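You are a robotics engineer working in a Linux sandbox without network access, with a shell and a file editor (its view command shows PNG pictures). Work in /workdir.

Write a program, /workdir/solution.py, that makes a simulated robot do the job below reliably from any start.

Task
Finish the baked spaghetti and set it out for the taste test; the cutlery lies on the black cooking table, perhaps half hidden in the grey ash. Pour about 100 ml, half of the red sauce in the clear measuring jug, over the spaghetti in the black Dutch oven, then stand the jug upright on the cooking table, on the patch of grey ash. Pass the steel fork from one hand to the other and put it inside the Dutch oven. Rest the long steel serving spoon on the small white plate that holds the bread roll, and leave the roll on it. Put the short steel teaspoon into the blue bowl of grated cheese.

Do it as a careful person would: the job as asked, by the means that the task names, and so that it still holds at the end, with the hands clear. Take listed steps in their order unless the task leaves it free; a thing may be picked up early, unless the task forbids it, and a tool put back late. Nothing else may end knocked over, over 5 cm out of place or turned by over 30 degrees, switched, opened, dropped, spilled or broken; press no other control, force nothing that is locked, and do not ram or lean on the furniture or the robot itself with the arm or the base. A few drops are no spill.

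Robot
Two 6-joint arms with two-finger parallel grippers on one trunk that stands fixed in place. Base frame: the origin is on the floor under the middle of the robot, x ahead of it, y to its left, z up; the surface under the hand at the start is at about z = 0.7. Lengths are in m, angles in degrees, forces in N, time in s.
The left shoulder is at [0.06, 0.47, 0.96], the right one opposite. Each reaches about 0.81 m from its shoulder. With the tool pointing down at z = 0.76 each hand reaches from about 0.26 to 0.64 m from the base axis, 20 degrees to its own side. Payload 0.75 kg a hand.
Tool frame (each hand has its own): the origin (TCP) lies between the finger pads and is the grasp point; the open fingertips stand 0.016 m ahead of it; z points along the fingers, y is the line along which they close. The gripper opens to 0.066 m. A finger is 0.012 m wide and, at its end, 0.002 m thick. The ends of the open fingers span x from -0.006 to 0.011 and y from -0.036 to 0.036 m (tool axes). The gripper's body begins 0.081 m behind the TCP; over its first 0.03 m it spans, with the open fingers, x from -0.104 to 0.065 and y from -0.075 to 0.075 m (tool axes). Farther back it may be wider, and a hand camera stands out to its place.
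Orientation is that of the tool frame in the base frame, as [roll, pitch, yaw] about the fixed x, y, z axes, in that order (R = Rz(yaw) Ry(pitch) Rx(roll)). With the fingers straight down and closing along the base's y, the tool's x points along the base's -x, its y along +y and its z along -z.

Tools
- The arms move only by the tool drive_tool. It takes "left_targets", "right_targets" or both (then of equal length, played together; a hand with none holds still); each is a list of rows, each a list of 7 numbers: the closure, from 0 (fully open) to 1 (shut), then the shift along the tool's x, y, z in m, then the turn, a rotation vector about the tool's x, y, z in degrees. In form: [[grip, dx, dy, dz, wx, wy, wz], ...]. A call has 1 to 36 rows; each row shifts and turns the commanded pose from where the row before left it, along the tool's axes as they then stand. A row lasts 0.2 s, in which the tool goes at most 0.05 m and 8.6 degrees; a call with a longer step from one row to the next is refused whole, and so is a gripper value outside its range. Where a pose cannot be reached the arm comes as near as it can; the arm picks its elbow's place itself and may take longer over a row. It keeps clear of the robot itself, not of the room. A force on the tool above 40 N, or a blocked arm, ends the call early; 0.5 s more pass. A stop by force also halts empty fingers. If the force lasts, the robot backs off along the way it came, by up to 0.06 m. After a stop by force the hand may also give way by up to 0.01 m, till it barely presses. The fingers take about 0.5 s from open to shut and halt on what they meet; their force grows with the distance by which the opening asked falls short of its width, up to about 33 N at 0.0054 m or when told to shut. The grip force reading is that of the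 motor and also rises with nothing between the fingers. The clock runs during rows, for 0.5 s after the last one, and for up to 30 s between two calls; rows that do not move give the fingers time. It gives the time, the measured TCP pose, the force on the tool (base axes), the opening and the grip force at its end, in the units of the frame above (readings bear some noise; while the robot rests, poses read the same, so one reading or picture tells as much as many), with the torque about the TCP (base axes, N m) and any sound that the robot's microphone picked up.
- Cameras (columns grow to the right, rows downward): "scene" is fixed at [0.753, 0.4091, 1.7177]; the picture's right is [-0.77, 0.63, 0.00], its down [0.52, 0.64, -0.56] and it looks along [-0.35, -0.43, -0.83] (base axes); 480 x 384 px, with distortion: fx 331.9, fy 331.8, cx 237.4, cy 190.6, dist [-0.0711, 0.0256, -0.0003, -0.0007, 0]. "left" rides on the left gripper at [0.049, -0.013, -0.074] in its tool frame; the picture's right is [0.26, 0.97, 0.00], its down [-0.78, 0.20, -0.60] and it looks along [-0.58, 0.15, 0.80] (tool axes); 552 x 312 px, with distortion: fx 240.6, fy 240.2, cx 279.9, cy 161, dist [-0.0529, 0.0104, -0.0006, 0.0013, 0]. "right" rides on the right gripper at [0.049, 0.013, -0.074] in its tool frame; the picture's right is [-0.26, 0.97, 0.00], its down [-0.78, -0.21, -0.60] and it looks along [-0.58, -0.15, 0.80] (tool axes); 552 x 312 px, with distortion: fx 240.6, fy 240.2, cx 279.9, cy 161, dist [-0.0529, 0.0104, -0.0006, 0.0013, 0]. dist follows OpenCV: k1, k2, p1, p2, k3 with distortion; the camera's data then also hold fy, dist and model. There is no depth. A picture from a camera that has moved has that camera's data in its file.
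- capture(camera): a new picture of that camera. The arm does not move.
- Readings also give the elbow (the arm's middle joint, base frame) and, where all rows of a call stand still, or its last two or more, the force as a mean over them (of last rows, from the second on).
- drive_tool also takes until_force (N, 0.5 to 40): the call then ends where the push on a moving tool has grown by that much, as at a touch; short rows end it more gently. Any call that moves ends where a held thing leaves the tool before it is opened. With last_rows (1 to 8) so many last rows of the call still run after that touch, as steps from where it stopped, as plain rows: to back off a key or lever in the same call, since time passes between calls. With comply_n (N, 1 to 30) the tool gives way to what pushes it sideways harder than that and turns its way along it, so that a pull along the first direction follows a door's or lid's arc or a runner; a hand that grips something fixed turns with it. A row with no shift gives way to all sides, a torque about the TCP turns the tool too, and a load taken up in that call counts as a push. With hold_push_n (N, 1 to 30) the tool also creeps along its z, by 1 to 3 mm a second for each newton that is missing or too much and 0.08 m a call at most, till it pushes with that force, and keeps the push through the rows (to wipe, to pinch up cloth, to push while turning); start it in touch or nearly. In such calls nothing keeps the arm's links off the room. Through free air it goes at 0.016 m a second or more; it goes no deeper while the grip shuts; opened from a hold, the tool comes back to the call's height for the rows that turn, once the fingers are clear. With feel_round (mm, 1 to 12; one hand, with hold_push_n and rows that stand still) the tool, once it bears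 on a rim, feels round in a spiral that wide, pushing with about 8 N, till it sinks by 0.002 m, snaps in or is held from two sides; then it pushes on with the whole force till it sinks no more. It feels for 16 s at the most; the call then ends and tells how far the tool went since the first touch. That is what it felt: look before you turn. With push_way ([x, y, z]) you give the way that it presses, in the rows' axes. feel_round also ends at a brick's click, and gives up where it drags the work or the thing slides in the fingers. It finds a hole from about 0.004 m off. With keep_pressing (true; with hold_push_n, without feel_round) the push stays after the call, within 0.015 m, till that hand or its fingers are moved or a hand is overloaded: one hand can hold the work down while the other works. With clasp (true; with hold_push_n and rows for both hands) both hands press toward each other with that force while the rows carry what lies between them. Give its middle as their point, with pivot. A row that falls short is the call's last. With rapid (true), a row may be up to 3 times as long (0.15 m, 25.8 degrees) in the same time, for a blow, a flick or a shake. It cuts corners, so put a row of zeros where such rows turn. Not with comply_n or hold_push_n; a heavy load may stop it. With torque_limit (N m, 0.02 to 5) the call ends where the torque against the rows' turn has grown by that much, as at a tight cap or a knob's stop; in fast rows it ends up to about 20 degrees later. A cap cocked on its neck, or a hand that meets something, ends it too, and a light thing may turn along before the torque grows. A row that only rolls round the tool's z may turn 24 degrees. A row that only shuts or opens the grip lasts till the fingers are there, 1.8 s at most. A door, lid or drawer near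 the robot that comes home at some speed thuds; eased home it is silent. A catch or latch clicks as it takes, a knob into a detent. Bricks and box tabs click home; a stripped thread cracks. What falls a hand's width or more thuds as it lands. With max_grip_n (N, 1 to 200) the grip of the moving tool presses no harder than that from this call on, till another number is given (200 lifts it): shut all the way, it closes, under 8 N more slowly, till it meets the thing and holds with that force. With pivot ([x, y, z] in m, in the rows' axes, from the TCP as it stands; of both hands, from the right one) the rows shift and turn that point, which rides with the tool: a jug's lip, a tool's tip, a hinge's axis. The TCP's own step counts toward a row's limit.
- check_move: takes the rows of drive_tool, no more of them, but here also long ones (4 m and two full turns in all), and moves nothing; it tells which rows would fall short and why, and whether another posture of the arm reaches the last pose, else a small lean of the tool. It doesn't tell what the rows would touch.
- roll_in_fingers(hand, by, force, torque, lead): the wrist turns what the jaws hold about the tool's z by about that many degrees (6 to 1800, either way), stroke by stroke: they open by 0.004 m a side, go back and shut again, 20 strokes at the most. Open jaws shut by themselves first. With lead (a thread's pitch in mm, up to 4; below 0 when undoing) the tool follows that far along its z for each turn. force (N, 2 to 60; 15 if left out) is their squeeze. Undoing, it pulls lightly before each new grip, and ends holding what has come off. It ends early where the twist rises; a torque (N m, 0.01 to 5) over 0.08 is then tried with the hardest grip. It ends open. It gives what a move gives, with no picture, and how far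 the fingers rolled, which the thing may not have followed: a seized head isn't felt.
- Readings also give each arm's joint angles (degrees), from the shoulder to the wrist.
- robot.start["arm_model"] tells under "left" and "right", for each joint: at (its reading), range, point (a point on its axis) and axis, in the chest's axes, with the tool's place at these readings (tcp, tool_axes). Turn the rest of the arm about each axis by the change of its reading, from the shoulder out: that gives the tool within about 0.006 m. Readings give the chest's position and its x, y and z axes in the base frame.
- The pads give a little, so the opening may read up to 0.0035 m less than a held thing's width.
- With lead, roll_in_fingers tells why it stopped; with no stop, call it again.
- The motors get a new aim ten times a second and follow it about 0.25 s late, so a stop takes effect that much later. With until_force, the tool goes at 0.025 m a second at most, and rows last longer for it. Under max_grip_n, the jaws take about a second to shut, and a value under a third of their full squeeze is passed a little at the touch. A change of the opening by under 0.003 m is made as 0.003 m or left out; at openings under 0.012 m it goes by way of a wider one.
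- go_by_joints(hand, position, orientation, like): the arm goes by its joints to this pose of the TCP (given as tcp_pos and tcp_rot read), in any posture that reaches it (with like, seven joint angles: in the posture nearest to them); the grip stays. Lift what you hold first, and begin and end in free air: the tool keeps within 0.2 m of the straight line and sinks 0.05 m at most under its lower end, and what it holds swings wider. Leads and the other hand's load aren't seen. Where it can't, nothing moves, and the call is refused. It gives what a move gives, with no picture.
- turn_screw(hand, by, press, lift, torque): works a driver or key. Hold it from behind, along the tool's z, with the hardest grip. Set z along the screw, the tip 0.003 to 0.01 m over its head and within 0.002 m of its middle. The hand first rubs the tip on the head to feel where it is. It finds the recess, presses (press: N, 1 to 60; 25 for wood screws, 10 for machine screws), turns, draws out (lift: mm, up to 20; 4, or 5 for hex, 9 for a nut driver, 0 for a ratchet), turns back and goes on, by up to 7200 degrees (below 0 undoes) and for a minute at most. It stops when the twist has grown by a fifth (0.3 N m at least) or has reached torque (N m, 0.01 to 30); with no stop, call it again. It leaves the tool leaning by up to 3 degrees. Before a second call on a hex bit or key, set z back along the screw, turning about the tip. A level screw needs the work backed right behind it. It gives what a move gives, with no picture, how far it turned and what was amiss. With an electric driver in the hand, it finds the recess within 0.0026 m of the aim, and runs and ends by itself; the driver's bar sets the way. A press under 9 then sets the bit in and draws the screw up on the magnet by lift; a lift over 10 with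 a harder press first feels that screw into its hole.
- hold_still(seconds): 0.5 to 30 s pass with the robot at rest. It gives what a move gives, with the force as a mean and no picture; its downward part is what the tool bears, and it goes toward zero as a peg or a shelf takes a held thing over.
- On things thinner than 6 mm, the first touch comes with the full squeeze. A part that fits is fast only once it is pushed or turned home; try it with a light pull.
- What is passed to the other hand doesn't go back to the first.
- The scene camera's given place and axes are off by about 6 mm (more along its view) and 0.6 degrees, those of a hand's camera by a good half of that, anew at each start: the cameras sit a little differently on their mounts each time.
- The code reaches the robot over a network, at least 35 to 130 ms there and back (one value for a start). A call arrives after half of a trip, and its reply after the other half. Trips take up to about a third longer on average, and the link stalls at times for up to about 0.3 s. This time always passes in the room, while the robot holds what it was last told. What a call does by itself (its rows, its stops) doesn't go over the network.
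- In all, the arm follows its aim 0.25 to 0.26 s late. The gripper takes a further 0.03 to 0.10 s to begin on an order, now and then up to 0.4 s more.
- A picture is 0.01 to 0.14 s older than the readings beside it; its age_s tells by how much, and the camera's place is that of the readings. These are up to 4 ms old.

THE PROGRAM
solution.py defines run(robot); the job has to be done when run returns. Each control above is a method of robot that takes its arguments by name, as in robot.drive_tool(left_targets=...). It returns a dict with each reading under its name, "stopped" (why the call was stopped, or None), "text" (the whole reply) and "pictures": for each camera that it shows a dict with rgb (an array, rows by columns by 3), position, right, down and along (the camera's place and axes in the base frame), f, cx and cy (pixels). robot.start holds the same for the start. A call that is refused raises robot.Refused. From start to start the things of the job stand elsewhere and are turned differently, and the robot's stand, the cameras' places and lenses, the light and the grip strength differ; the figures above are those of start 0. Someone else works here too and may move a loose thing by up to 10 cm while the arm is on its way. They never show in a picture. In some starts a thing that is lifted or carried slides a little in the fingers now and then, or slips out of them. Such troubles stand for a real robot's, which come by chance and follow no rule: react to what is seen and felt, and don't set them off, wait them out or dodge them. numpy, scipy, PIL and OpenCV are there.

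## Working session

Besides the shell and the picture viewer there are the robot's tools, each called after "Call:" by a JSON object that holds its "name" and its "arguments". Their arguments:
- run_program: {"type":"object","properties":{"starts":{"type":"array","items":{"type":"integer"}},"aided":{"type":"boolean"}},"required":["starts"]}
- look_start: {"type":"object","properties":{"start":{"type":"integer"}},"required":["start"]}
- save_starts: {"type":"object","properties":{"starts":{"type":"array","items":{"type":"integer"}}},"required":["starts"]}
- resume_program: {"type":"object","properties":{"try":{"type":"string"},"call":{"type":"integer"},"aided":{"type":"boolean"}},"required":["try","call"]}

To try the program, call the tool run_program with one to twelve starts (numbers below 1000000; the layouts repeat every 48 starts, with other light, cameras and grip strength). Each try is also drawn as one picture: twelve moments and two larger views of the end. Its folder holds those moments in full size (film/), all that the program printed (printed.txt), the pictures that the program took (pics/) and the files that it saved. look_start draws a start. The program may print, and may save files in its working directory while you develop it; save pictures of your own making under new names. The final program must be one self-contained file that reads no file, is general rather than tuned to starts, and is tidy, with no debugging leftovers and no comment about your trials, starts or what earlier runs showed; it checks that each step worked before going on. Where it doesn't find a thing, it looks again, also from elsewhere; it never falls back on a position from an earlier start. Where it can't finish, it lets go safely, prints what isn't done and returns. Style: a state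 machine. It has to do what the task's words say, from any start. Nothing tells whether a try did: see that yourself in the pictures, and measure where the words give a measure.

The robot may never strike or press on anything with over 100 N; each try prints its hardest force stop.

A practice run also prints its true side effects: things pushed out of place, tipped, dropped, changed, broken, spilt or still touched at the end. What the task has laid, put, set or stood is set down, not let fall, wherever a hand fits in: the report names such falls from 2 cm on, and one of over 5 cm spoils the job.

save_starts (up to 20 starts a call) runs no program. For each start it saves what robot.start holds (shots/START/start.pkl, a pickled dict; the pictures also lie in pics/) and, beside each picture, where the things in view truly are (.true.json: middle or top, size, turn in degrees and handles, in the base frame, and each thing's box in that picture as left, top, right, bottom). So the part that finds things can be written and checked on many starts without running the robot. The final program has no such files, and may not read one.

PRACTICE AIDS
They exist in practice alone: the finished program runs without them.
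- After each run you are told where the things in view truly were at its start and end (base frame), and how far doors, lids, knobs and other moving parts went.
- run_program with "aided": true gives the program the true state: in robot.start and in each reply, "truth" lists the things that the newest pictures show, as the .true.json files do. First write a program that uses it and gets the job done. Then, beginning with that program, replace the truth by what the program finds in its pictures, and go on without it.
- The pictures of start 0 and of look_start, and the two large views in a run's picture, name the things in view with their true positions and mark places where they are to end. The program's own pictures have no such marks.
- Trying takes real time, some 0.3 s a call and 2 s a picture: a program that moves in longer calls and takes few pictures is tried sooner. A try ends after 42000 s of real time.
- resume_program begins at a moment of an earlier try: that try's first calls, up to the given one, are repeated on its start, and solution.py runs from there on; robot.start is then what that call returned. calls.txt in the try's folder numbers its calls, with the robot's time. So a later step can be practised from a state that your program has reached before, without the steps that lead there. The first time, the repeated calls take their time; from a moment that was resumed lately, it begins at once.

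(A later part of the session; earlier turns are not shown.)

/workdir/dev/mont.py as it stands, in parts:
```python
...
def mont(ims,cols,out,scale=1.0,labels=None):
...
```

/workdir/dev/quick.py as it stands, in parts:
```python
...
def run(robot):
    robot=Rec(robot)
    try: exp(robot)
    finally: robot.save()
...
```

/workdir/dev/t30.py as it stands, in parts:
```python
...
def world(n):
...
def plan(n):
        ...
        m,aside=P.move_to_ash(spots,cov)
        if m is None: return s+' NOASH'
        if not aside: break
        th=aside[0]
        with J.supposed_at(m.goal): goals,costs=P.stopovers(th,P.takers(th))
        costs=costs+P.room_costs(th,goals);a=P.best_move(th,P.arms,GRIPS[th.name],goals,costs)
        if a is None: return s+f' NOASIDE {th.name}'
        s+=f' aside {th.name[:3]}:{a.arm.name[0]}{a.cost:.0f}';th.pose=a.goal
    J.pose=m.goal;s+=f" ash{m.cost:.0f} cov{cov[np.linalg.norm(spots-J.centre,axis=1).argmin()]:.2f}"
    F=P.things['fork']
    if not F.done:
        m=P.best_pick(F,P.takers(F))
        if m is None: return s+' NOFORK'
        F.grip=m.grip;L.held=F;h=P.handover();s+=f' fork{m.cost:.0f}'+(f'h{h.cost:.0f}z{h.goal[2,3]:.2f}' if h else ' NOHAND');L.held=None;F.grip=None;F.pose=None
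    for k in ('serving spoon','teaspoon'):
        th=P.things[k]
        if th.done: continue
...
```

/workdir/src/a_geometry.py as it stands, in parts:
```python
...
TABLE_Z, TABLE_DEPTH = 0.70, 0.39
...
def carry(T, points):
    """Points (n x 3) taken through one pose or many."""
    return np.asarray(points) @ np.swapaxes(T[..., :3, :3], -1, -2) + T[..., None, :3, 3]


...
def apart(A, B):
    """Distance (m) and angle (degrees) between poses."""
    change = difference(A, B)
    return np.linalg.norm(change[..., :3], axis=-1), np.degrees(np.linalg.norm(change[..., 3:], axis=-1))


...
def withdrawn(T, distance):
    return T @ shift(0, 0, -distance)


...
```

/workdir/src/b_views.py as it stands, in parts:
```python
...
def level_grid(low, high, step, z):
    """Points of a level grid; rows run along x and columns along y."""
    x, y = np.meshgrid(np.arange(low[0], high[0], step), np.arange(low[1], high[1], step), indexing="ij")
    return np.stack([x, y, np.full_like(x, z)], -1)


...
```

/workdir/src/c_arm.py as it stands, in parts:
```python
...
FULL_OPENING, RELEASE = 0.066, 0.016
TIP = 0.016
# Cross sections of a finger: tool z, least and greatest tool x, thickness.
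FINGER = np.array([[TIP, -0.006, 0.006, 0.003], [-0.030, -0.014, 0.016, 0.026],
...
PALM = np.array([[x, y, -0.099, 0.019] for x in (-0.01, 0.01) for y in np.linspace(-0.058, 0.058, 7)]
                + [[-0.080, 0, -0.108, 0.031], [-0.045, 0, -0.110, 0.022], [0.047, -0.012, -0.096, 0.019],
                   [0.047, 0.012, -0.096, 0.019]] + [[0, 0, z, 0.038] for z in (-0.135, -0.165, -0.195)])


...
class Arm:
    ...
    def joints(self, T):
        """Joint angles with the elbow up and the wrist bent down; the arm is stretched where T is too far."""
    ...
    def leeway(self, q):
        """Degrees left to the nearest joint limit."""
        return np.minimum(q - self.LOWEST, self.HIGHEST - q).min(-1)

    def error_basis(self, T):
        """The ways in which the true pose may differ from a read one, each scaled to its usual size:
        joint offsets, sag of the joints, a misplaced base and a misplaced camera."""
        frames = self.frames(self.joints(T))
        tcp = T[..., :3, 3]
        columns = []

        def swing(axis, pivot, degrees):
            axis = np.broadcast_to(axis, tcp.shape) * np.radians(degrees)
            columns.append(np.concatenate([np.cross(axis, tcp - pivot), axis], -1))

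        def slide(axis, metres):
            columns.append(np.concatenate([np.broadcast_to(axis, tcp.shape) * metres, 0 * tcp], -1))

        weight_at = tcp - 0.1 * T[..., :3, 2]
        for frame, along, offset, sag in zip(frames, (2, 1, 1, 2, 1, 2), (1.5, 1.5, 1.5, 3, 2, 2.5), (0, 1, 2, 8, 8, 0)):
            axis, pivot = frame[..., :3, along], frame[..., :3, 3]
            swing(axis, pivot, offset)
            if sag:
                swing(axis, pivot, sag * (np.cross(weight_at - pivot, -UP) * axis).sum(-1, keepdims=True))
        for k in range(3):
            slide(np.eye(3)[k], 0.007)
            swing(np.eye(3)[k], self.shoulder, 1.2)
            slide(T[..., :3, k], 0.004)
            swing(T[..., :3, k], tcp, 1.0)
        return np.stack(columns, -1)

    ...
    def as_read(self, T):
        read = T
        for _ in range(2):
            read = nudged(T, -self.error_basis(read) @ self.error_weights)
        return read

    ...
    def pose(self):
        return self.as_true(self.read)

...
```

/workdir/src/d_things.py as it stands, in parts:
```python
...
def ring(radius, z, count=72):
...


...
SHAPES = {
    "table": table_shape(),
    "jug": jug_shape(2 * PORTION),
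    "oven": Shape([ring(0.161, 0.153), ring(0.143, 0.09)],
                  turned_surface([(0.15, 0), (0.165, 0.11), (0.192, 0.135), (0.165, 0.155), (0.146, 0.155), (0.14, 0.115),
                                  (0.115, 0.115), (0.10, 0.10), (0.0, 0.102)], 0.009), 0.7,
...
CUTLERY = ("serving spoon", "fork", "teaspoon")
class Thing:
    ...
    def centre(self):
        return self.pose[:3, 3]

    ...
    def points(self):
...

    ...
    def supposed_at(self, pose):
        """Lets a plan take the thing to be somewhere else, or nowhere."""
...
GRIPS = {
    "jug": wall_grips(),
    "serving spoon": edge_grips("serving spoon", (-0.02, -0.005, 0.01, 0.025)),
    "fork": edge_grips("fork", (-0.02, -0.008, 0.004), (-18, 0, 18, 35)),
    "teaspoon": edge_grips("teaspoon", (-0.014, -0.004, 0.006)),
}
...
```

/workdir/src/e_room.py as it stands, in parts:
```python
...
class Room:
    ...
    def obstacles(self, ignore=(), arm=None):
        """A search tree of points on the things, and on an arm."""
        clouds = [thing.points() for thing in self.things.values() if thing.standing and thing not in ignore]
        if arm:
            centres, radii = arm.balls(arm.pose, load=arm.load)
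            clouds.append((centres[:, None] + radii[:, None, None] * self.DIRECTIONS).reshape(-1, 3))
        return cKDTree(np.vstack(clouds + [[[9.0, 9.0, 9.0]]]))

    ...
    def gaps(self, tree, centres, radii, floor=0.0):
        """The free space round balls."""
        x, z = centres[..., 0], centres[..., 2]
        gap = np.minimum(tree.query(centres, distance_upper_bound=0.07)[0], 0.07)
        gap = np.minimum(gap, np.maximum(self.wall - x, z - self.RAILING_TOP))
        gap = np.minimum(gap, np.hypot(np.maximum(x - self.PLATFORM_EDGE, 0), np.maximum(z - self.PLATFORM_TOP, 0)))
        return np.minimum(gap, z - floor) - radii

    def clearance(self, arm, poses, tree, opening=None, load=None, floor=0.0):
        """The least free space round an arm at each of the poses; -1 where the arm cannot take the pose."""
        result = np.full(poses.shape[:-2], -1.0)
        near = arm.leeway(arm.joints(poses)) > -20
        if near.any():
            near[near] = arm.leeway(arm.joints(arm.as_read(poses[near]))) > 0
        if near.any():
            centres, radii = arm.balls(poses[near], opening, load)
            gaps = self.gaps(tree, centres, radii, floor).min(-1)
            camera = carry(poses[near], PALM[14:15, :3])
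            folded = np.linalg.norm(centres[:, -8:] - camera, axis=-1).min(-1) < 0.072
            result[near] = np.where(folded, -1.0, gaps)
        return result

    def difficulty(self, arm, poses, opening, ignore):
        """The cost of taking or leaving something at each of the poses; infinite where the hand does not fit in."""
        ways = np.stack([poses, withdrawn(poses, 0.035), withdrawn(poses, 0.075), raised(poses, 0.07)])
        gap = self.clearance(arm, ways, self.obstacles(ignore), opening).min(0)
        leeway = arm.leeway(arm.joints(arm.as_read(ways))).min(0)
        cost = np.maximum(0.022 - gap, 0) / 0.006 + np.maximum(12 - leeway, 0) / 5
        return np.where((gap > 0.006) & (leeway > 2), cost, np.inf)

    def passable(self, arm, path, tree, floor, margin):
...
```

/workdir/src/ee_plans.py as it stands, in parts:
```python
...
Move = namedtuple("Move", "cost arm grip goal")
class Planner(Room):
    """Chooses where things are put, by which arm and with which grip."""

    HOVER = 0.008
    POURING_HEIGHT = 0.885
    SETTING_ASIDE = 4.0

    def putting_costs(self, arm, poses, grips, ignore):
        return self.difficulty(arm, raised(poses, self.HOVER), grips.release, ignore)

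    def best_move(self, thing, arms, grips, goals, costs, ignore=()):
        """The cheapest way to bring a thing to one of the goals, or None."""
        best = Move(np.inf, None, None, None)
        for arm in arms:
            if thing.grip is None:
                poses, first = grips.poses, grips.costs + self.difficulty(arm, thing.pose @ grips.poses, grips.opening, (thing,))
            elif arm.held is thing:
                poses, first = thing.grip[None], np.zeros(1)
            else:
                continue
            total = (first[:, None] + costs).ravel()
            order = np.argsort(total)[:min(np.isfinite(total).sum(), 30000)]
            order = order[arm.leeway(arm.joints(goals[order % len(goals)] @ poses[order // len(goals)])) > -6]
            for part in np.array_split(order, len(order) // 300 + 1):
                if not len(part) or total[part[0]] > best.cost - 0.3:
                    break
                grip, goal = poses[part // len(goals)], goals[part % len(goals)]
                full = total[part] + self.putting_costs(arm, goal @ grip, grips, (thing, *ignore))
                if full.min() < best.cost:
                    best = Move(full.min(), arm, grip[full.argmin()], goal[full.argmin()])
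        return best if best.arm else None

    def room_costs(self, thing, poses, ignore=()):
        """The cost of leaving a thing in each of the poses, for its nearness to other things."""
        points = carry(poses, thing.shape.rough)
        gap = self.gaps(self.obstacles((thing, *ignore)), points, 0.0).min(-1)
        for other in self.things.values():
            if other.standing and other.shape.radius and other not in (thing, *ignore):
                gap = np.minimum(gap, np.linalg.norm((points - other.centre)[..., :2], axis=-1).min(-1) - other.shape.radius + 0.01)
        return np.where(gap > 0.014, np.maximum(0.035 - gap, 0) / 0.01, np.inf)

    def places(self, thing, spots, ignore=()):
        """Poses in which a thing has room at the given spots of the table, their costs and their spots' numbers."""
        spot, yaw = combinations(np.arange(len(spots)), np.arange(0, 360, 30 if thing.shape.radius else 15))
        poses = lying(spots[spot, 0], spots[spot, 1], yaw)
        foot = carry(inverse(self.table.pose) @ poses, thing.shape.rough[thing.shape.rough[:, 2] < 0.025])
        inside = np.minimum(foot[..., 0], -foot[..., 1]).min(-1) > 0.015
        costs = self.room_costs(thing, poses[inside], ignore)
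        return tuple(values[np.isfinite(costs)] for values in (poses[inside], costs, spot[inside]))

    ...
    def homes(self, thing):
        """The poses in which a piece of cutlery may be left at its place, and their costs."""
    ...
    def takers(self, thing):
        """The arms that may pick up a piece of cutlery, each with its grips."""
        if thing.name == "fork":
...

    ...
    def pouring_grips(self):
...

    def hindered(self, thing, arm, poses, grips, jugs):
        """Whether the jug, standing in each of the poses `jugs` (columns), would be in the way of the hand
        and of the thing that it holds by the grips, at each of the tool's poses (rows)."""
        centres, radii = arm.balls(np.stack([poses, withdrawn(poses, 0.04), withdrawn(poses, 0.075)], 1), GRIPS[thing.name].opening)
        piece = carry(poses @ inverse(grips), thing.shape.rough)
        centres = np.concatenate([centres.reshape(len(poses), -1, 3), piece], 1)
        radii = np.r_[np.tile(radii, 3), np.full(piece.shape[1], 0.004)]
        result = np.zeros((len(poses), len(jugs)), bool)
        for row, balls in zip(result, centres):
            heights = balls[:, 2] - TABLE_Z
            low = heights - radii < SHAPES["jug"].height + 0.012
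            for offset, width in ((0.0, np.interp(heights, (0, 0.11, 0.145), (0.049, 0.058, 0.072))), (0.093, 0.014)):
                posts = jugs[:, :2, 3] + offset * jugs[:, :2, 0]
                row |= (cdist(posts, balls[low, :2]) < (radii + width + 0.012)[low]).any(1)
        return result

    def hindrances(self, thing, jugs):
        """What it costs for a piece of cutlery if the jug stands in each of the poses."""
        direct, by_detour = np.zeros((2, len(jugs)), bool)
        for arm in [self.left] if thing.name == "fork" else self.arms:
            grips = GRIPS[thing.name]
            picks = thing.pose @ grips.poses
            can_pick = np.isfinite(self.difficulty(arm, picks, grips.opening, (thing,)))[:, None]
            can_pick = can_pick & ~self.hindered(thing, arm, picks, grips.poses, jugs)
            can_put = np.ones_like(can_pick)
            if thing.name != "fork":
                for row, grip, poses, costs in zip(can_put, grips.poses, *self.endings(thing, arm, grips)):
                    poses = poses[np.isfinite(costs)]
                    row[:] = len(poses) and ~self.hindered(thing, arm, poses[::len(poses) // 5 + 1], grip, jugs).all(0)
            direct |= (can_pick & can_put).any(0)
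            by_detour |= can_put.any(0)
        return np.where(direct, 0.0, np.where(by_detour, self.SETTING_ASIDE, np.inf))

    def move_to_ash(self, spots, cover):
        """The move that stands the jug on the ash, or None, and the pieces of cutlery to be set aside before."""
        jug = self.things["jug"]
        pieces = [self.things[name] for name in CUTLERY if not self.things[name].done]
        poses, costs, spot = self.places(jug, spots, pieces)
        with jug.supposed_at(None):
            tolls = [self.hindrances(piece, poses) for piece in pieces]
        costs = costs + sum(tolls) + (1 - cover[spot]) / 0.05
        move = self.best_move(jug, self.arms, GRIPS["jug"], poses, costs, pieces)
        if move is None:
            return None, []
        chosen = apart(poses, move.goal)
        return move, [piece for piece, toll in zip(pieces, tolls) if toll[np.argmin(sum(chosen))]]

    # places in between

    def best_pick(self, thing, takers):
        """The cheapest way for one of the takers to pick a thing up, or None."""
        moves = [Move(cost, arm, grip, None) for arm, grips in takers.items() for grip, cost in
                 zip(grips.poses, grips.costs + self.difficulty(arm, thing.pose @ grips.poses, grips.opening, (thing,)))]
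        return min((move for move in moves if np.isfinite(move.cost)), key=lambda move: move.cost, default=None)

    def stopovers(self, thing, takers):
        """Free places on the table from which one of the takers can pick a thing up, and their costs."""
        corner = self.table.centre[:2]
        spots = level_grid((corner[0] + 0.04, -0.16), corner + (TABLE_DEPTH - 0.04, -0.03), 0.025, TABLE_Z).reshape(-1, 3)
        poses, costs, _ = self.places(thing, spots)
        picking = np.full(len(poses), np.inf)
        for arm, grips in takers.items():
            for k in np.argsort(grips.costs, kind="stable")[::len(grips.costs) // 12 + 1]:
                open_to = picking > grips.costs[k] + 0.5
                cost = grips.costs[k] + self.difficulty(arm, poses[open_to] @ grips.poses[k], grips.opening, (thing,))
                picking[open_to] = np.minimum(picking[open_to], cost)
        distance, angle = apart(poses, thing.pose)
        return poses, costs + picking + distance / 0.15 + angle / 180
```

```bash
cd /workdir && sed -i 's/distance_upper_bound=0.07)\[0\], 0.07)/distance_upper_bound=0.08)[0], 0.08)/' src/e_room.py && export OMP_NUM_THREADS=1 OPENBLAS_NUM_THREADS=1; (python3 dev/t30.py $(seq 0 23) > /tmp/a.txt 2>&1 &  python3 dev/t30.py $(seq 24 47) > /tmp/b.txt 2>&1; wait); cat /tmp/a.txt /tmp/b.txt
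```

```text
 0 [2 3] pour2f0b270 mid:r0 aside ser:l11 ash0 cov1.00 fork1h2z0.88 ser:l7 tea:l1 11s
 1 [2 4] pour3f0b280 mid:r0 aside ser:l11 aside tea:l3 ash0 cov1.00 fork1h2z0.88 ser:l6 tea:l3 12s
 2 [2 3] pour2f0b280 mid:r0 NOASIDE serving spoon
 3 [2 4] pour3f0b280 mid:r0 aside ser:l13 ash0 cov1.00 fork3h2z0.88 ser:l8 tea:l0 9s
 4 [1 4] pour1f0b280 mid:r0 NOASIDE serving spoon
 5 [2 3] pour3f0b270 mid:r0 aside tea:l4 ash0 cov1.00 fork1h1z0.80 ser:l6 tea:l3 9s
 6 [1 2] pour1f0b270 mid:r0 aside tea:l5 ash0 cov1.00 fork1h1z0.80 ser:l9 tea:l3 7s
 7 [2 3] pour3f0b270 mid:r0 aside ser:l16 ash0 cov1.00 fork2h2z0.84 ser:l9 tea:l0 9s
 8 [2 2] pour2f0b270 mid:r0 NOASIDE serving spoon
 9 [2 3] pour2f0b270 mid:r0 ash0 cov1.00 fork3h6z0.80 ser:l8 tea:l2 3s
10 [3 5] pour3f0b300 mid:r0 ash0 cov1.00 fork0h2z0.80 ser:l7 tea:l3 4s
11 [2 3] pour3f0b280 mid:r0 aside ser:l12 ash0 cov1.00 fork1h2z0.88 ser:l8 tea:l6 7s
12 [1 4] pour1f0b280 mid:r0 aside ser:l14 ash2 cov0.96 fork1h2z0.84 ser:l9 tea:l4 6s
13 [2 4] pour2f0b280 mid:r0 aside ser:l12 aside tea:l8 ash0 cov1.00 fork1h3z0.88 ser:l8 tea:l4 13s
14 [2 3] pour3f1b110 mid:r0 aside ser:l14 aside ser:l14 ash0 cov1.00 fork1h1z0.80 ser:r8 tea:l1 14s
15 [2 5] prejug:l2 pour2f0b270 mid:r0 aside tea:l9 ash1 cov0.96 fork1h2z0.84 ser:l9 tea:l3 13s
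16 [2 3] pour2f0b270 mid:r0 aside ser:l12 ash0 cov1.00 fork1h2z0.84 ser:r9 tea:l3 9s
17 [2 3] prejug:l2 pour2f0b270 mid:r0 aside ser:l16 ash0 cov1.00 fork2h2z0.88 ser:l7 tea:l3 11s
18 [1 4] pour3f0b290 mid:r0 aside ser:l21 ash7 cov0.76 fork0h3z0.88 ser:l11 tea:l3 8s
19 [2 3] prejug:l2 pour2f0b280 mid:r0 aside ser:l7 ash0 cov1.00 fork1h3z0.84 ser:l9 tea:l3 9s
20 [1 4] pour3f0b290 mid:r0 aside tea:l5 ash0 cov1.00 fork1h2z0.84 ser:l9 tea:l4 9s
21 [2 5] pour3f0b290 mid:r0 aside tea:l6 ash0 cov1.00 fork1h2z0.88 ser:l9 tea:l3 10s
22 [2 5] pour2f0b270 mid:r0 aside ser:l16 ash0 cov1.00 fork0h2z0.84 ser:l11 tea:l0 8s
23 [2 5] pour2f0b270 mid:r0 ash0 cov1.00 fork3h2z0.84 ser:l8 tea:l2 3s
24 [2 3] pour3f0b260 mid:r0 ash1 cov1.00 fork2h1z0.80 ser:l9 tea:l6 5s
25 [2 3] pour4f0b270 mid:r0 aside ser:l19 ash0 cov1.00 fork2h2z0.88 ser:l10 tea:l4 8s
26 [2 3] pour2f0b270 mid:r0 aside tea:l3 ash0 cov1.00 fork0h1z0.80 ser:l10 tea:l2 9s
27 [2 3] pour2f0b290 mid:r0 aside ser:l10 ash0 cov1.00 fork1h2z0.84 ser:l8 tea:l4 8s
28 [2 3] pour2f0b260 mid:r0 NOASIDE serving spoon
29 [2 3] pour3f0b280 mid:r0 aside tea:l4 ash0 cov1.00 fork3h2z0.84 ser:l8 tea:l1 11s
30 [2 4] pour2f0b280 mid:r0 ash1 cov1.00 fork1h3z0.84 ser:l6 tea:l4 5s
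31 [2 3] prejug:l2 pour2f0b270 mid:r0 aside tea:l6 ash0 cov1.00 fork0h1z0.80 ser:l10 tea:l5 7s
32 [2 3] pour2f0b270 mid:r0 aside tea:l5 ash0 cov1.00 fork0h1z0.80 ser:l9 tea:l2 10s
33 [2 3] prejug:l2 pour2f0b270 mid:r0 ash0 cov1.00 fork0h1z0.80 ser:l8 tea:l4 5s
34 [2 3] pour3f0b280 mid:r0 aside tea:l2 ash0 cov1.00 fork1h2z0.84 ser:l9 tea:l1 10s
35 [1 6] pour3f0b280 mid:r0 aside ser:l12 ash0 cov1.00 fork4h2z0.84 ser:l6 tea:l4 8s
36 [2 3] prejug:l2 pour2f0b290 mid:r0 aside ser:l12 ash0 cov1.00 fork0h2z0.80 ser:l10 tea:l5 8s
37 [2 7] pour3f0b280 mid:r0 aside tea:l3 ash1 cov1.00 fork1h2z0.84 ser:l9 tea:l3 8s
38 [2 5] pour3f0b280 mid:r0 aside tea:l5 aside ser:l17 ash0 cov1.00 fork0h2z0.88 ser:l9 tea:l3 11s
39 [1 5] pour1f0b280 mid:r0 NOASIDE serving spoon
40 [2 3] pour2f0b280 mid:r0 aside tea:l5 ash0 cov1.00 fork1h3z0.84 ser:l9 tea:l2 10s
41 [2 3] prejug:l2 pour2f0b270 mid:r0 aside ser:l8 aside tea:l3 ash0 cov1.00 fork1h1z0.80 ser:l6 tea:l2 14s
42 [1 5] pour1f0b280 mid:r0 aside ser:l23 ash0 cov1.00 fork2h1z0.80 ser:r13 tea:l5 6s
43 [2 3] pour2f0b280 mid:r0 aside tea:l4 ash2 cov1.00 fork4h2z0.84 ser:l8 tea:l2 11s
44 [2 5] prejug:l2 pour2f0b270 mid:r0 aside ser:l11 ash0 cov1.00 fork1h2z0.84 ser:l7 tea:l5 9s
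45 [1 5] pour3f0b290 mid:r0 aside tea:l4 ash1 cov1.00 fork2h6z0.88 ser:l8 tea:l2 9s
46 [2 5] pour2f0b290 mid:r0 aside ser:l15 ash0 cov1.00 fork0h2z0.80 ser:l9 tea:l2 6s
47 [2 4] pour3f0b270 mid:r0 aside tea:l6 aside ser:l12 ash0 cov1.00 fork2h2z0.84 ser:l6 tea:l6 11s
```

```bash
cd /workdir && cat > dev/t32.py <<'E'
from t30 import *
def top(P,extra=()):
    im=np.full((400,620,3),40,np.uint8);px=lambda p:np.c_[(.5-p[:,1])*800,(.71-p[:,0])*800].astype(int)
    c=P.table.centre;cv2.polylines(im,[px(np.array([c+[0,-1,0],c,c+[.39,0,0],c+[.39,-1,0]]))],False,(200,200,200));cv2.polylines(im,[px(np.array([[.18,1],[.18,-1]]))],False,(0,0,200))
    cv2.polylines(im,[px(c+[.19,-.21,0]+ring(.105,0))],False,(120,120,120))
    for pts,col in [(t.points(),(255,255,255)) for t in P.things.values() if t.pose is not None]+list(extra):
        for u in px(pts): cv2.circle(im,tuple(map(int,u)),0,col)
    return im
if __name__=='__main__':
  ims=[]
  for n in map(int,sys.argv[1:]):
    P,spots,cov=world(n);L,R=P.arms;J=P.things['jug'];m=P.best_pick(J,{R:P.pouring_grips()});J.grip=m.grip;R.held=J
    m=P.best_move(J,P.arms,GRIPS['jug'],*P.stopovers(J,{L:GRIPS['jug']}));J.pose=m.goal;J.grip=R.held=None
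    m,aside=P.move_to_ash(spots,cov);th=aside[0];ex=[(carry(m.goal,J.shape.surface),(0,0,255))]
    with J.supposed_at(m.goal): goals,costs=P.stopovers(th,P.takers(th))
    c2=costs+P.room_costs(th,goals);a=P.best_move(th,P.arms,GRIPS[th.name],goals,c2);print(n,len(goals),np.isfinite(costs).sum(),np.isfinite(c2).sum())
    if a: ex.append((carry(a.goal,th.shape.surface),(0,255,0)))
    ims.append(top(P,ex))
  mont(ims,3,'dev/v.png',.9,sys.argv[1:])
E
python3 dev/t32.py 2 4 8 28 39 18 42 25 3
```

```text
2 251 112 3
4 163 8 0
8 372 170 28
28 320 208 28
39 207 40 0
18 91 6 5
42 366 131 5
25 236 198 13
3 231 138 3
```

View /workdir/dev/v.png

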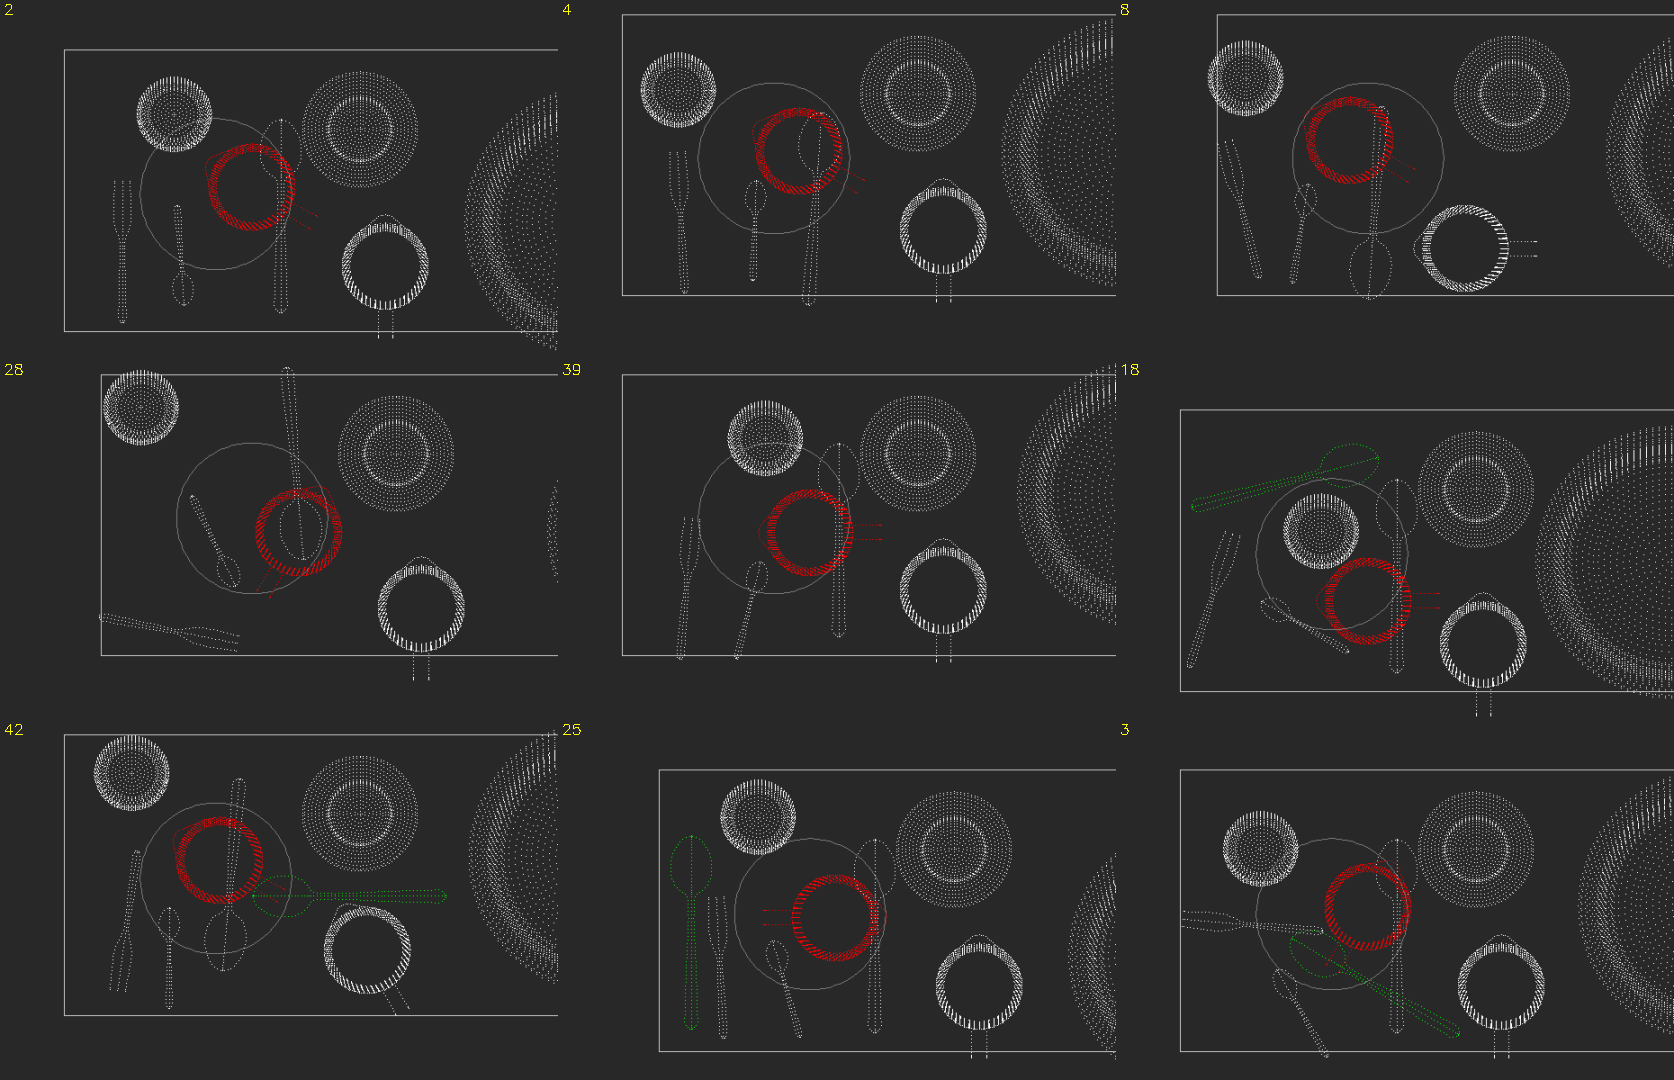

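```bash
cd /workdir && python3 - <<'E'
p='src/ee_plans.py';s=open(p).read()
i=s.index('    def hindered(');j=s.index('    # places in between')
s=s[:i]+'''    def hindered(self, thing, arm, poses, grips, jugs):
        """Whether the jug, standing in each of the poses `jugs` (columns), would be in the way of
        a piece of cutlery in each of the poses (rows) or of the hand that grips it there."""
        tools = poses @ grips
        centres, radii = arm.balls(np.stack([withdrawn(tools, way) for way in (0, 0.04, 0.075)], 1), GRIPS[thing.name].opening)
        piece = carry(poses, thing.shape.rough)
        centres = np.concatenate([centres.reshape(len(poses), 3 * len(radii), 3), piece], 1)
        radii = np.r_[np.tile(radii, 3), np.zeros(piece.shape[1])] + 0.012
        result = np.zeros((len(poses), len(jugs)), bool)
        for row, balls in zip(result, centres):
            heights = balls[:, 2] - TABLE_Z
            low = heights - radii < SHAPES["jug"].height
            for offset, width in ((0.0, np.interp(heights, (0, 0.11, 0.145), (0.049, 0.058, 0.072))), (0.093, 0.014)):
                posts = jugs[:, :2, 3] + offset * jugs[:, :2, 0]
                row |= (cdist(posts, balls[low, :2]) < (radii + width)[low]).any(1)
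        return result

    def tolls(self, thing, poses, jugs):
        """The cost of bringing a piece of cutlery home from each of the poses (rows),
        with the jug standing in each of the poses `jugs` (columns)."""
        result = np.full((len(poses), len(jugs)), np.inf)
        with self.things["jug"].supposed_at(None):
            goals, costs = self.homes(thing)
            for arm, grips in self.takers(thing).items():
                picking = self.difficulty(arm, poses @ grips.poses[:, None], grips.opening, (thing,))
                putting = self.putting_costs(arm, goals @ grips.poses[:, None], grips, (thing,))
                for grip, cost, picks, puts in zip(grips.poses, grips.costs, picking, putting + costs):
                    rows, ends = np.isfinite(picks), np.argsort(puts)[:min(np.isfinite(puts).sum(), 6)]
                    if rows.any():
                        blocked = self.hindered(thing, arm, poses[rows], grip, jugs)
                        if thing.name != "fork":
                            blocked |= self.hindered(thing, arm, goals[ends], grip, jugs).all(0)
                        result[rows] = np.minimum(result[rows], np.where(blocked, np.inf, cost + picks[rows, None]))
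        return result

    def moves_aside(self, thing):
        """The cheapest move, if there is one, to each of the free places on the table."""
        goals, costs = self.free_places(thing)
        grips, moves = GRIPS[thing.name], [Move(np.inf, None, None, None)] * len(goals)
        for arm in self.arms:
            picking = grips.costs + self.difficulty(arm, thing.pose @ grips.poses, grips.opening, (thing,))
            for k in np.argsort(picking)[:min(np.isfinite(picking).sum(), 16)]:
                rows = np.flatnonzero(picking[k] + costs < [move.cost - 0.5 for move in moves])
                totals = picking[k] + costs[rows] + self.putting_costs(arm, goals[rows] @ grips.poses[k], grips, (thing,))
                for row, total in zip(rows, totals):
                    if total < moves[row].cost:
                        moves[row] = Move(total, arm, grips.poses[k], goals[row])
        return [move for move in moves if move.arm]

    def way_to_ash(self, spots, cover):
        """The next thing to move, and its move, so that the jug comes to stand on the ash where it leaves
        all cutlery within reach: the jug itself or a piece that has to be set aside."""
        jug = self.things["jug"]
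        pieces = [self.things[name] for name in CUTLERY if not self.things[name].done]
        poses, costs, spot = self.places(jug, spots, pieces)
        costs = costs + (1 - cover[spot]) / 0.035
        staying = [self.tolls(piece, piece.pose[None], poses)[0] for piece in pieces]
        direct = self.best_move(jug, self.arms, GRIPS["jug"], poses, costs + sum(staying), pieces)
        if direct and direct.cost < sum(toll.min() for toll in staying) + self.SETTING_ASIDE:
            return jug, direct
        options = []
        for piece, toll in zip(pieces, staying):
            moves = self.moves_aside(piece) if np.isinf(toll).any() else []
            after = self.tolls(piece, np.array([move.goal for move in moves]).reshape(-1, 4, 4), poses)
            after += np.array([move.cost + self.SETTING_ASIDE for move in moves])[:, None]
            options.append(([None] + moves, np.vstack([toll, after])))
        best = self.best_move(jug, self.arms, GRIPS["jug"], poses, costs + sum(tolls.min(0) for _, tolls in options), pieces)
        if best:
            chosen = np.argmin(sum(apart(poses, best.goal)))
            for piece, (moves, tolls) in zip(pieces, options):
                if tolls[:, chosen].argmin():
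                    return piece, moves[tolls[:, chosen].argmin()]
        return jug, best

'''+s[j:]
s=s.replace('''    def stopovers(self, thing, takers):
        """Free places on the table from which one of the takers can pick a thing up, and their costs."""
        corner = self.table.centre[:2]
        spots = level_grid((corner[0] + 0.04, -0.16), corner + (TABLE_DEPTH - 0.04, -0.03), 0.025, TABLE_Z).reshape(-1, 3)
        poses, costs, _ = self.places(thing, spots)
''','''    def free_places(self, thing):
        """Poses in which a thing can be put down for a while, and their costs."""
        corner, step = self.table.centre[:2], 0.04 if thing.name == "teaspoon" else 0.022
        spots = level_grid((corner[0] + 0.03, -0.16), corner + (TABLE_DEPTH - 0.03, -0.025), step, TABLE_Z).reshape(-1, 3)
        poses, costs, _ = self.places(thing, spots)
        distance, angle = apart(poses, thing.pose)
        return poses, costs + distance / 0.2 + angle / 180

    def stopovers(self, thing, takers):
        """Free places from which one of the takers can pick a thing up, and their costs."""
        poses, costs = self.free_places(thing)
''')
s=s.replace('''        distance, angle = apart(poses, thing.pose)
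        return poses, costs + picking + distance / 0.15 + angle / 180
''','''        return poses, costs + picking
''')
s=s.replace('''        inside = np.minimum(foot[..., 0], -foot[..., 1]).min(-1) > 0.015
''','''        inside = np.minimum(foot[..., 0], -foot[..., 1]).min(-1) > (0.015 if thing.shape.radius else 0.004)
''')
s=s.replace("np.where(gap > 0.014, np.maximum(0.035 - gap, 0) / 0.01, np.inf)","np.where(gap > 0.011, np.maximum(0.03 - gap, 0) / 0.01, np.inf)")
s=s.replace("SETTING_ASIDE = 4.0","SETTING_ASIDE = 3.0")
open(p,'w').write(s)
p='dev/t30.py';s=open(p).read()
i=s.index("        m,aside=P.move_to_ash");j=s.index("    J.pose=m.goal;s+=f\" ash")
s=s[:i]+'''        th,m=P.way_to_ash(spots,cov)
        if m is None: return s+' NOASH'
        if th is J: break
        s+=f' aside {th.name[:3]}:{m.arm.name[0]}{m.cost:.0f}';th.pose=m.goal
'''+s[j:]
open(p,'w').write(s)
E
export OMP_NUM_THREADS=1 OPENBLAS_NUM_THREADS=1; (python3 dev/t30.py 0 1 2 3 4 7 8 12 13 14 > /tmp/a.txt 2>&1 &  python3 dev/t30.py 17 18 22 25 28 38 39 42 45 47 > /tmp/b.txt 2>&1; wait); cat /tmp/a.txt /tmp/b.txt
```

```text
 0 [2 3] pour2f0b270 mid:r0 aside ser:l1 ash9 cov1.00 fork1h2z0.84 ser:l10 tea:l1 49s
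 1 [2 4] pour3f0b280 mid:r0 aside ser:l2 aside tea:l1 ash8 cov1.00 fork1h2z0.88 ser:l6 tea:l2 73s
 2 [2 3] pour2f0b280 mid:r0 aside ser:l2 ash7 cov1.00 fork0h2z0.84 ser:l7 tea:l0 35s
 3 [2 4] pour3f0b280 mid:r0 aside ser:l2 ash9 cov1.00 fork3h2z0.84 ser:l6 tea:l0 41s
 4 [1 4] pour1f0b280 mid:r0 aside tea:l1 ash9 cov1.00 fork0h1z0.80 ser:l7 tea:l1 35s
 7 [2 3] pour3f0b270 mid:r0 aside ser:l4 ash7 cov1.00 fork0h2z0.84 ser:l8 tea:l0 35s
 8 [2 2] pour2f0b270 mid:r0 aside ser:l2 ash9 cov1.00 fork0h1z0.80 ser:l9 tea:l0 29s
12 [1 4] pour1f0b280 mid:r0 aside for:l2 aside tea:l1 ash9 cov1.00 fork0h1z0.80 ser:l10 tea:l1 56s
13 [2 4] pour2f0b280 mid:r0 aside ser:l1 aside tea:l2 ash13 cov1.00 fork1h3z0.88 ser:l7 tea:l4 71s
14 [2 3] pour3f1b110 mid:r0 aside ser:l2 aside tea:l7 ash7 cov1.00 fork1h2z0.80 ser:l7 tea:l1 81s
17 [2 3] prejug:l2 pour2f0b270 mid:r0 aside ser:l1 ash11 cov1.00 fork1h3z0.84 ser:l8 tea:l3 58s
18 [1 4] pour3f0b290 mid:r0 aside ser:l6 ash19 cov0.76 fork0h3z0.88 ser:l10 tea:l3 39s
22 [2 5] pour2f0b270 mid:r0 aside ser:l3 ash11 cov0.94 fork0h2z0.84 ser:l7 tea:l0 42s
25 [2 3] pour4f0b270 mid:r0 aside tea:l1 ash10 cov1.00 fork1h2z0.88 ser:l10 tea:l2 39s
28 [2 3] pour2f0b260 mid:r0 aside ser:l6 aside tea:l1 ash11 cov1.00 fork0h2z0.80 ser:r8 tea:l3 60s
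38 [2 5] pour3f0b280 mid:r0 aside tea:l1 ash10 cov1.00 fork0h2z0.88 ser:l9 tea:l4 35s
39 [1 5] pour1f0b280 mid:r0 aside for:l1 aside tea:l1 ash10 cov1.00 fork1h2z0.84 ser:l8 tea:l2 62s
42 [1 5] pour1f0b280 mid:r0 aside ser:l2 ash12 cov1.00 fork1h1z0.80 ser:l9 tea:l4 23s
45 [1 5] pour3f0b290 mid:r0 aside ser:l1 aside tea:l1 ash8 cov1.00 fork0h2z0.88 ser:l7 tea:l0 60s
47 [2 4] pour3f0b270 mid:r0 aside tea:l1 ash13 cov1.00 fork2h1z0.80 ser:l6 tea:l5 33s
```

```bash
cd /workdir && export OMP_NUM_THREADS=1 OPENBLAS_NUM_THREADS=1; python3 -c "
import sys;sys.path.insert(0,'dev')
from t30 import *
import cProfile,pstats
cProfile.run('print(plan(3))','/tmp/p');pstats.Stats('/tmp/p').sort_stats('tottime').print_stats(12);pstats.Stats('/tmp/p').sort_stats('cumtime').print_stats(14)" | cut -c1-150 | grep -v '^$'
```

```text
 3 [2 4] pour3f0b280 mid:r0 aside ser:l2 ash9 cov1.00 fork3h2z0.84 ser:l6 tea:l0 42s
Fri Jan  1 22:38:19 2027    /tmp/p
         2872400 function calls (2872380 primitive calls) in 41.550 seconds
   Ordered by: internal time
   List reduced from 393 to 12 due to restriction <12>
   ncalls  tottime  percall  cumtime  percall filename:lineno(function)
      174   20.239    0.116   20.253    0.116 /workdir/src/e_room.py:34(gaps)
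    29984   12.086    0.000   12.086    0.000 {built-in method scipy.spatial._distance_pybind.cdist_euclidean}
      290    2.004    0.007   15.510    0.053 /workdir/src/ee_plans.py:134(hindered)
    38727    1.330    0.000    1.330    0.000 {method 'reduce' of 'numpy.ufunc' objects}
    11303    0.564    0.000    0.763    0.000 /workdir/src/a_geometry.py:35(turn)
    12896    0.561    0.000    1.392    0.000 /workdir/src/c_arm.py:106(swing)
     1240    0.512    0.000    1.083    0.001 /workdir/src/c_arm.py:65(frames)
     1814    0.374    0.000    0.921    0.001 /workdir/src/c_arm.py:79(joints)
     2139    0.271    0.000    0.277    0.000 /workdir/src/a_geometry.py:57(carry)
     4836    0.180    0.000    0.212    0.000 /workdir/src/c_arm.py:110(slide)
Fri Jan  1 22:38:19 2027    /tmp/p
         2872400 function calls (2872380 primitive calls) in 41.550 seconds
   Ordered by: cumulative time
   List reduced from 393 to 14 due to restriction <14>
   ncalls  tottime  percall  cumtime  percall filename:lineno(function)
        1    0.000    0.000   41.550   41.550 {built-in method builtins.exec}
        1    0.000    0.000   41.550   41.550 <string>:1(<module>)
        1    0.001    0.001   41.550   41.550 /workdir/dev/t30.py:24(plan)
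        2    0.002    0.001   38.033   19.017 /workdir/src/ee_plans.py:183(way_to_ash)
        9    0.055    0.006   32.227    3.581 /workdir/src/ee_plans.py:151(tolls)
      139    0.009    0.000   23.039    0.166 /workdir/src/e_room.py:56(difficulty)
      161    0.061    0.000   21.246    0.132 /workdir/src/e_room.py:42(clearance)
      174   20.239    0.116   20.253    0.116 /workdir/src/e_room.py:34(gaps)
      290    2.004    0.007   15.510    0.053 /workdir/src/ee_plans.py:134(hindered)
       82    0.000    0.000   14.309    0.175 /workdir/src/ee_plans.py:15(putting_costs)
    29984   12.086    0.000   12.086    0.000 {built-in method scipy.spatial._distance_pybind.cdist_euclidean}
       13    0.001    0.000    5.185    0.399 /workdir/src/ee_plans.py:76(useful_grips)
       13    0.001    0.000    5.183    0.399 /workdir/src/ee_plans.py:70(endings)
```

```bash
cd /workdir && cat > /tmp/k.py <<'E'
import sys;sys.path.insert(0,'dev')
from t30 import *
P,spots,cov=world(3);L,R=P.arms;th=P.things['serving spoon']
goals,c=P.free_places(th);print(len(goals))
T=(goals[::2]@GRIPS[th.name].poses[::4,None]).reshape(-1,4,4);T=T[L.leeway(L.joints(T))>0]
C,r=L.balls(T,.028);print(C.shape)
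pts=P.obstacles((th,)).data;print(len(pts))
for kw in ({},dict(leafsize=32),dict(balanced_tree=False),dict(balanced_tree=False,leafsize=32),dict(balanced_tree=False,compact_nodes=False,leafsize=32)):
  tr=cKDTree(pts,**kw)
  for eps in (0,.1,.3):
    t=time.time();d=np.minimum(tr.query(C,eps=eps,distance_upper_bound=.08)[0],.08);g=(d-r).min(-1)
    if not kw and not eps:g0=g
    print(kw,eps,round(time.time()-t,3),(g-g0).max()*1e3)
E
python3 /tmp/k.py
```

```text
385
(1331, 61, 3)
8043
{} 0 0.076 0.0
{} 0.1 0.065 0.8849067339159467
{} 0.3 0.048 3.5869187418581667
{'leafsize': 32} 0 0.074 0.0
{'leafsize': 32} 0.1 0.063 0.7594730098146387
{'leafsize': 32} 0.3 0.047 3.5869187418581667
{'balanced_tree': False} 0 0.151 0.0
{'balanced_tree': False} 0.1 0.13 0.008082896021943675
{'balanced_tree': False} 0.3 0.102 0.5939502318271714
{'balanced_tree': False, 'leafsize': 32} 0 0.121 0.0
{'balanced_tree': False, 'leafsize': 32} 0.1 0.107 0.008082896021943675
{'balanced_tree': False, 'leafsize': 32} 0.3 0.083 0.5939502318271714
{'balanced_tree': False, 'compact_nodes': False, 'leafsize': 32} 0 0.054 0.0
{'balanced_tree': False, 'compact_nodes': False, 'leafsize': 32} 0.1 0.044 2.2971301338813173
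{'balanced_tree': False, 'compact_nodes': False, 'leafsize': 32} 0.3 0.036 7.869761911188953
```

```bash
cd /workdir && python3 - <<'E'
def sub(f,a,b):
    s=open(f).read(); assert s.count(a)==1,(f,a,s.count(a)); open(f,'w').write(s.replace(a,b))
e='src/e_room.py'
sub(e,'''        gap = self.clearance(arm, ways, self.obstacles(ignore), opening).min(0)
        leeway = arm.leeway(arm.joints(arm.as_read(ways))).min(0)
        cost = np.maximum(0.022 - gap, 0) / 0.006 + np.maximum(12 - leeway, 0) / 5
        return np.where((gap > 0.006) & (leeway > 2), cost, np.inf)
''','''        leeway, tree = arm.reach(ways).min(0), self.obstacles(ignore)
        gap = np.where(leeway > 2, 1.0, -1.0)
        for way in ways:
            gap[gap > 0.006] = np.minimum(gap[gap > 0.006], self.free_space(arm, way[gap > 0.006], tree, opening))
        return np.where(gap > 0.006, np.maximum(0.022 - gap, 0) / 0.006 + np.maximum(12 - leeway, 0) / 5, np.inf)
''')
s=open(e).read();i=s.index('    def clearance(');j=s.index('    def difficulty(')
s=s[:i]+'''    def free_space(self, arm, poses, tree, opening=None, load=None, floor=0.0):
        """The least free space round an arm at each of the poses; -1 where its camera would meet its forearm."""
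        centres, radii = arm.balls(poses, opening, load)
        folded = np.linalg.norm(centres[:, -8:] - carry(poses, [CAMERA]), axis=-1).min(-1) < 0.072
        return np.where(folded, -1.0, self.gaps(tree, centres, radii, floor).min(-1))

    def clearance(self, arm, poses, tree, opening=None, load=None, floor=0.0):
        """Like the free space, but also -1 where the arm cannot take the pose."""
        result = np.where(arm.reach(poses) > 0, 0.0, -1.0)
        result[result == 0] = self.free_space(arm, poses[result == 0], tree, opening, load, floor)
        return result

'''+s[j:]
s=s.replace("return cKDTree(np.vstack(clouds + [[[9.0, 9.0, 9.0]]]))","return cKDTree(np.vstack(clouds + [[[9.0, 9.0, 9.0]]]), 32, compact_nodes=False, balanced_tree=False)")
open(e,'w').write(s)
c='src/c_arm.py'
sub(c,'''    def error_basis(self, T):''','''    def reach(self, T):
        """The leeway of the joints at true poses."""
        leeway = self.leeway(self.joints(T))
        close = np.abs(leeway) < 20
        leeway[close] = self.leeway(self.joints(self.as_read(T[close])))
        return leeway

    def error_basis(self, T):''')
sub(c,'''                + [[-0.080, 0, -0.108, 0.031], [-0.045, 0, -0.110, 0.022], [0.047, -0.012, -0.096, 0.019],
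                   [0.047, 0.012, -0.096, 0.019]] + [[0, 0, z, 0.038] for z in (-0.135, -0.165, -0.195)])
''','''                + [[-0.080, 0, -0.108, 0.031], [-0.045, 0, -0.110, 0.022]]
                + [[CAMERA[0], y, CAMERA[2], 0.019] for y in (-0.012, 0.012)] + [[0, 0, z, 0.038] for z in (-0.135, -0.165, -0.195)])
''')
sub(c,"TIP = 0.016\n","TIP, CAMERA = 0.016, (0.047, 0.0, -0.096)\n")
g='src/a_geometry.py'
s=open(g).read().rstrip('\n')+'''


def cheapest(costs, count):
    """The numbers of at most so many of the least finite costs."""
    return np.argsort(costs, kind="stable")[:min(np.isfinite(costs).sum(), count)]
''';open(g,'w').write(s)
p='src/ee_plans.py'
sub(p,"order = np.argsort(total)[:min(np.isfinite(total).sum(), 30000)]","order = cheapest(total, 30000)")
s=open(p).read();i=s.index('    def tolls(');j=s.index('    # places in between')
s=s[:i]+'''    def tolls(self, thing, poses, jugs):
        """The cost of bringing a piece of cutlery home from each of the poses (rows),
        with the jug standing in each of the poses `jugs` (columns)."""
        result = np.full((len(poses), len(jugs)), np.inf)
        with self.things["jug"].supposed_at(None):
            goals, _ = self.homes(thing)
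            for arm in [self.left] if thing.name == "fork" else self.arms:
                grips = GRIPS[thing.name]
                picking = self.difficulty(arm, poses @ grips.poses[:, None], grips.opening, (thing,))
                for k in cheapest(grips.costs + np.where(np.isfinite(picking).any(1), 0, np.inf), 40):
                    costs, free = grips.costs[k] + picking[k], np.ones(len(jugs), bool)
                    if thing.name != "fork":
                        endings = self.endings(thing, arm, grips.only(k))[0]
                        costs = costs + endings.min(initial=np.inf)
                        free = ~self.hindered(thing, arm, goals[cheapest(endings, 6)], grips.poses[k], jugs).all(0)
                    for row in np.flatnonzero(np.isfinite(costs)):
                        better = np.flatnonzero(free & (result[row] > costs[row] + 1))
                        if len(better):
                            result[row, better[~self.hindered(thing, arm, poses[[row]], grips.poses[k], jugs[better])[0]]] = costs[row]
        return result

'''+s[s.index('    def moves_aside('):]
open(p,'w').write(s)
E
git diff --stat 2>/dev/null | tail -1; sed -n 1,200p src/ee_plans.py | grep -n "def " 
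```

```text
15:    def putting_costs(self, arm, poses, grips, ignore):
18:    def best_move(self, thing, arms, grips, goals, costs, ignore=()):
40:    def room_costs(self, thing, poses, ignore=()):
49:    def places(self, thing, spots, ignore=()):
60:    def homes(self, thing):
70:    def endings(self, thing, arm, grips):
76:    def useful_grips(self, thing, arm, grips):
80:    def takers(self, thing):
86:    def handover(self):
111:    def pouring_poses(self, direction, tilts):
117:    def pouring_direction(self, grip):
131:    def pouring_grips(self):
134:    def hindered(self, thing, arm, poses, grips, jugs):
151:    def tolls(self, thing, poses, jugs):
172:    def moves_aside(self, thing):
186:    def way_to_ash(self, spots, cover):
```

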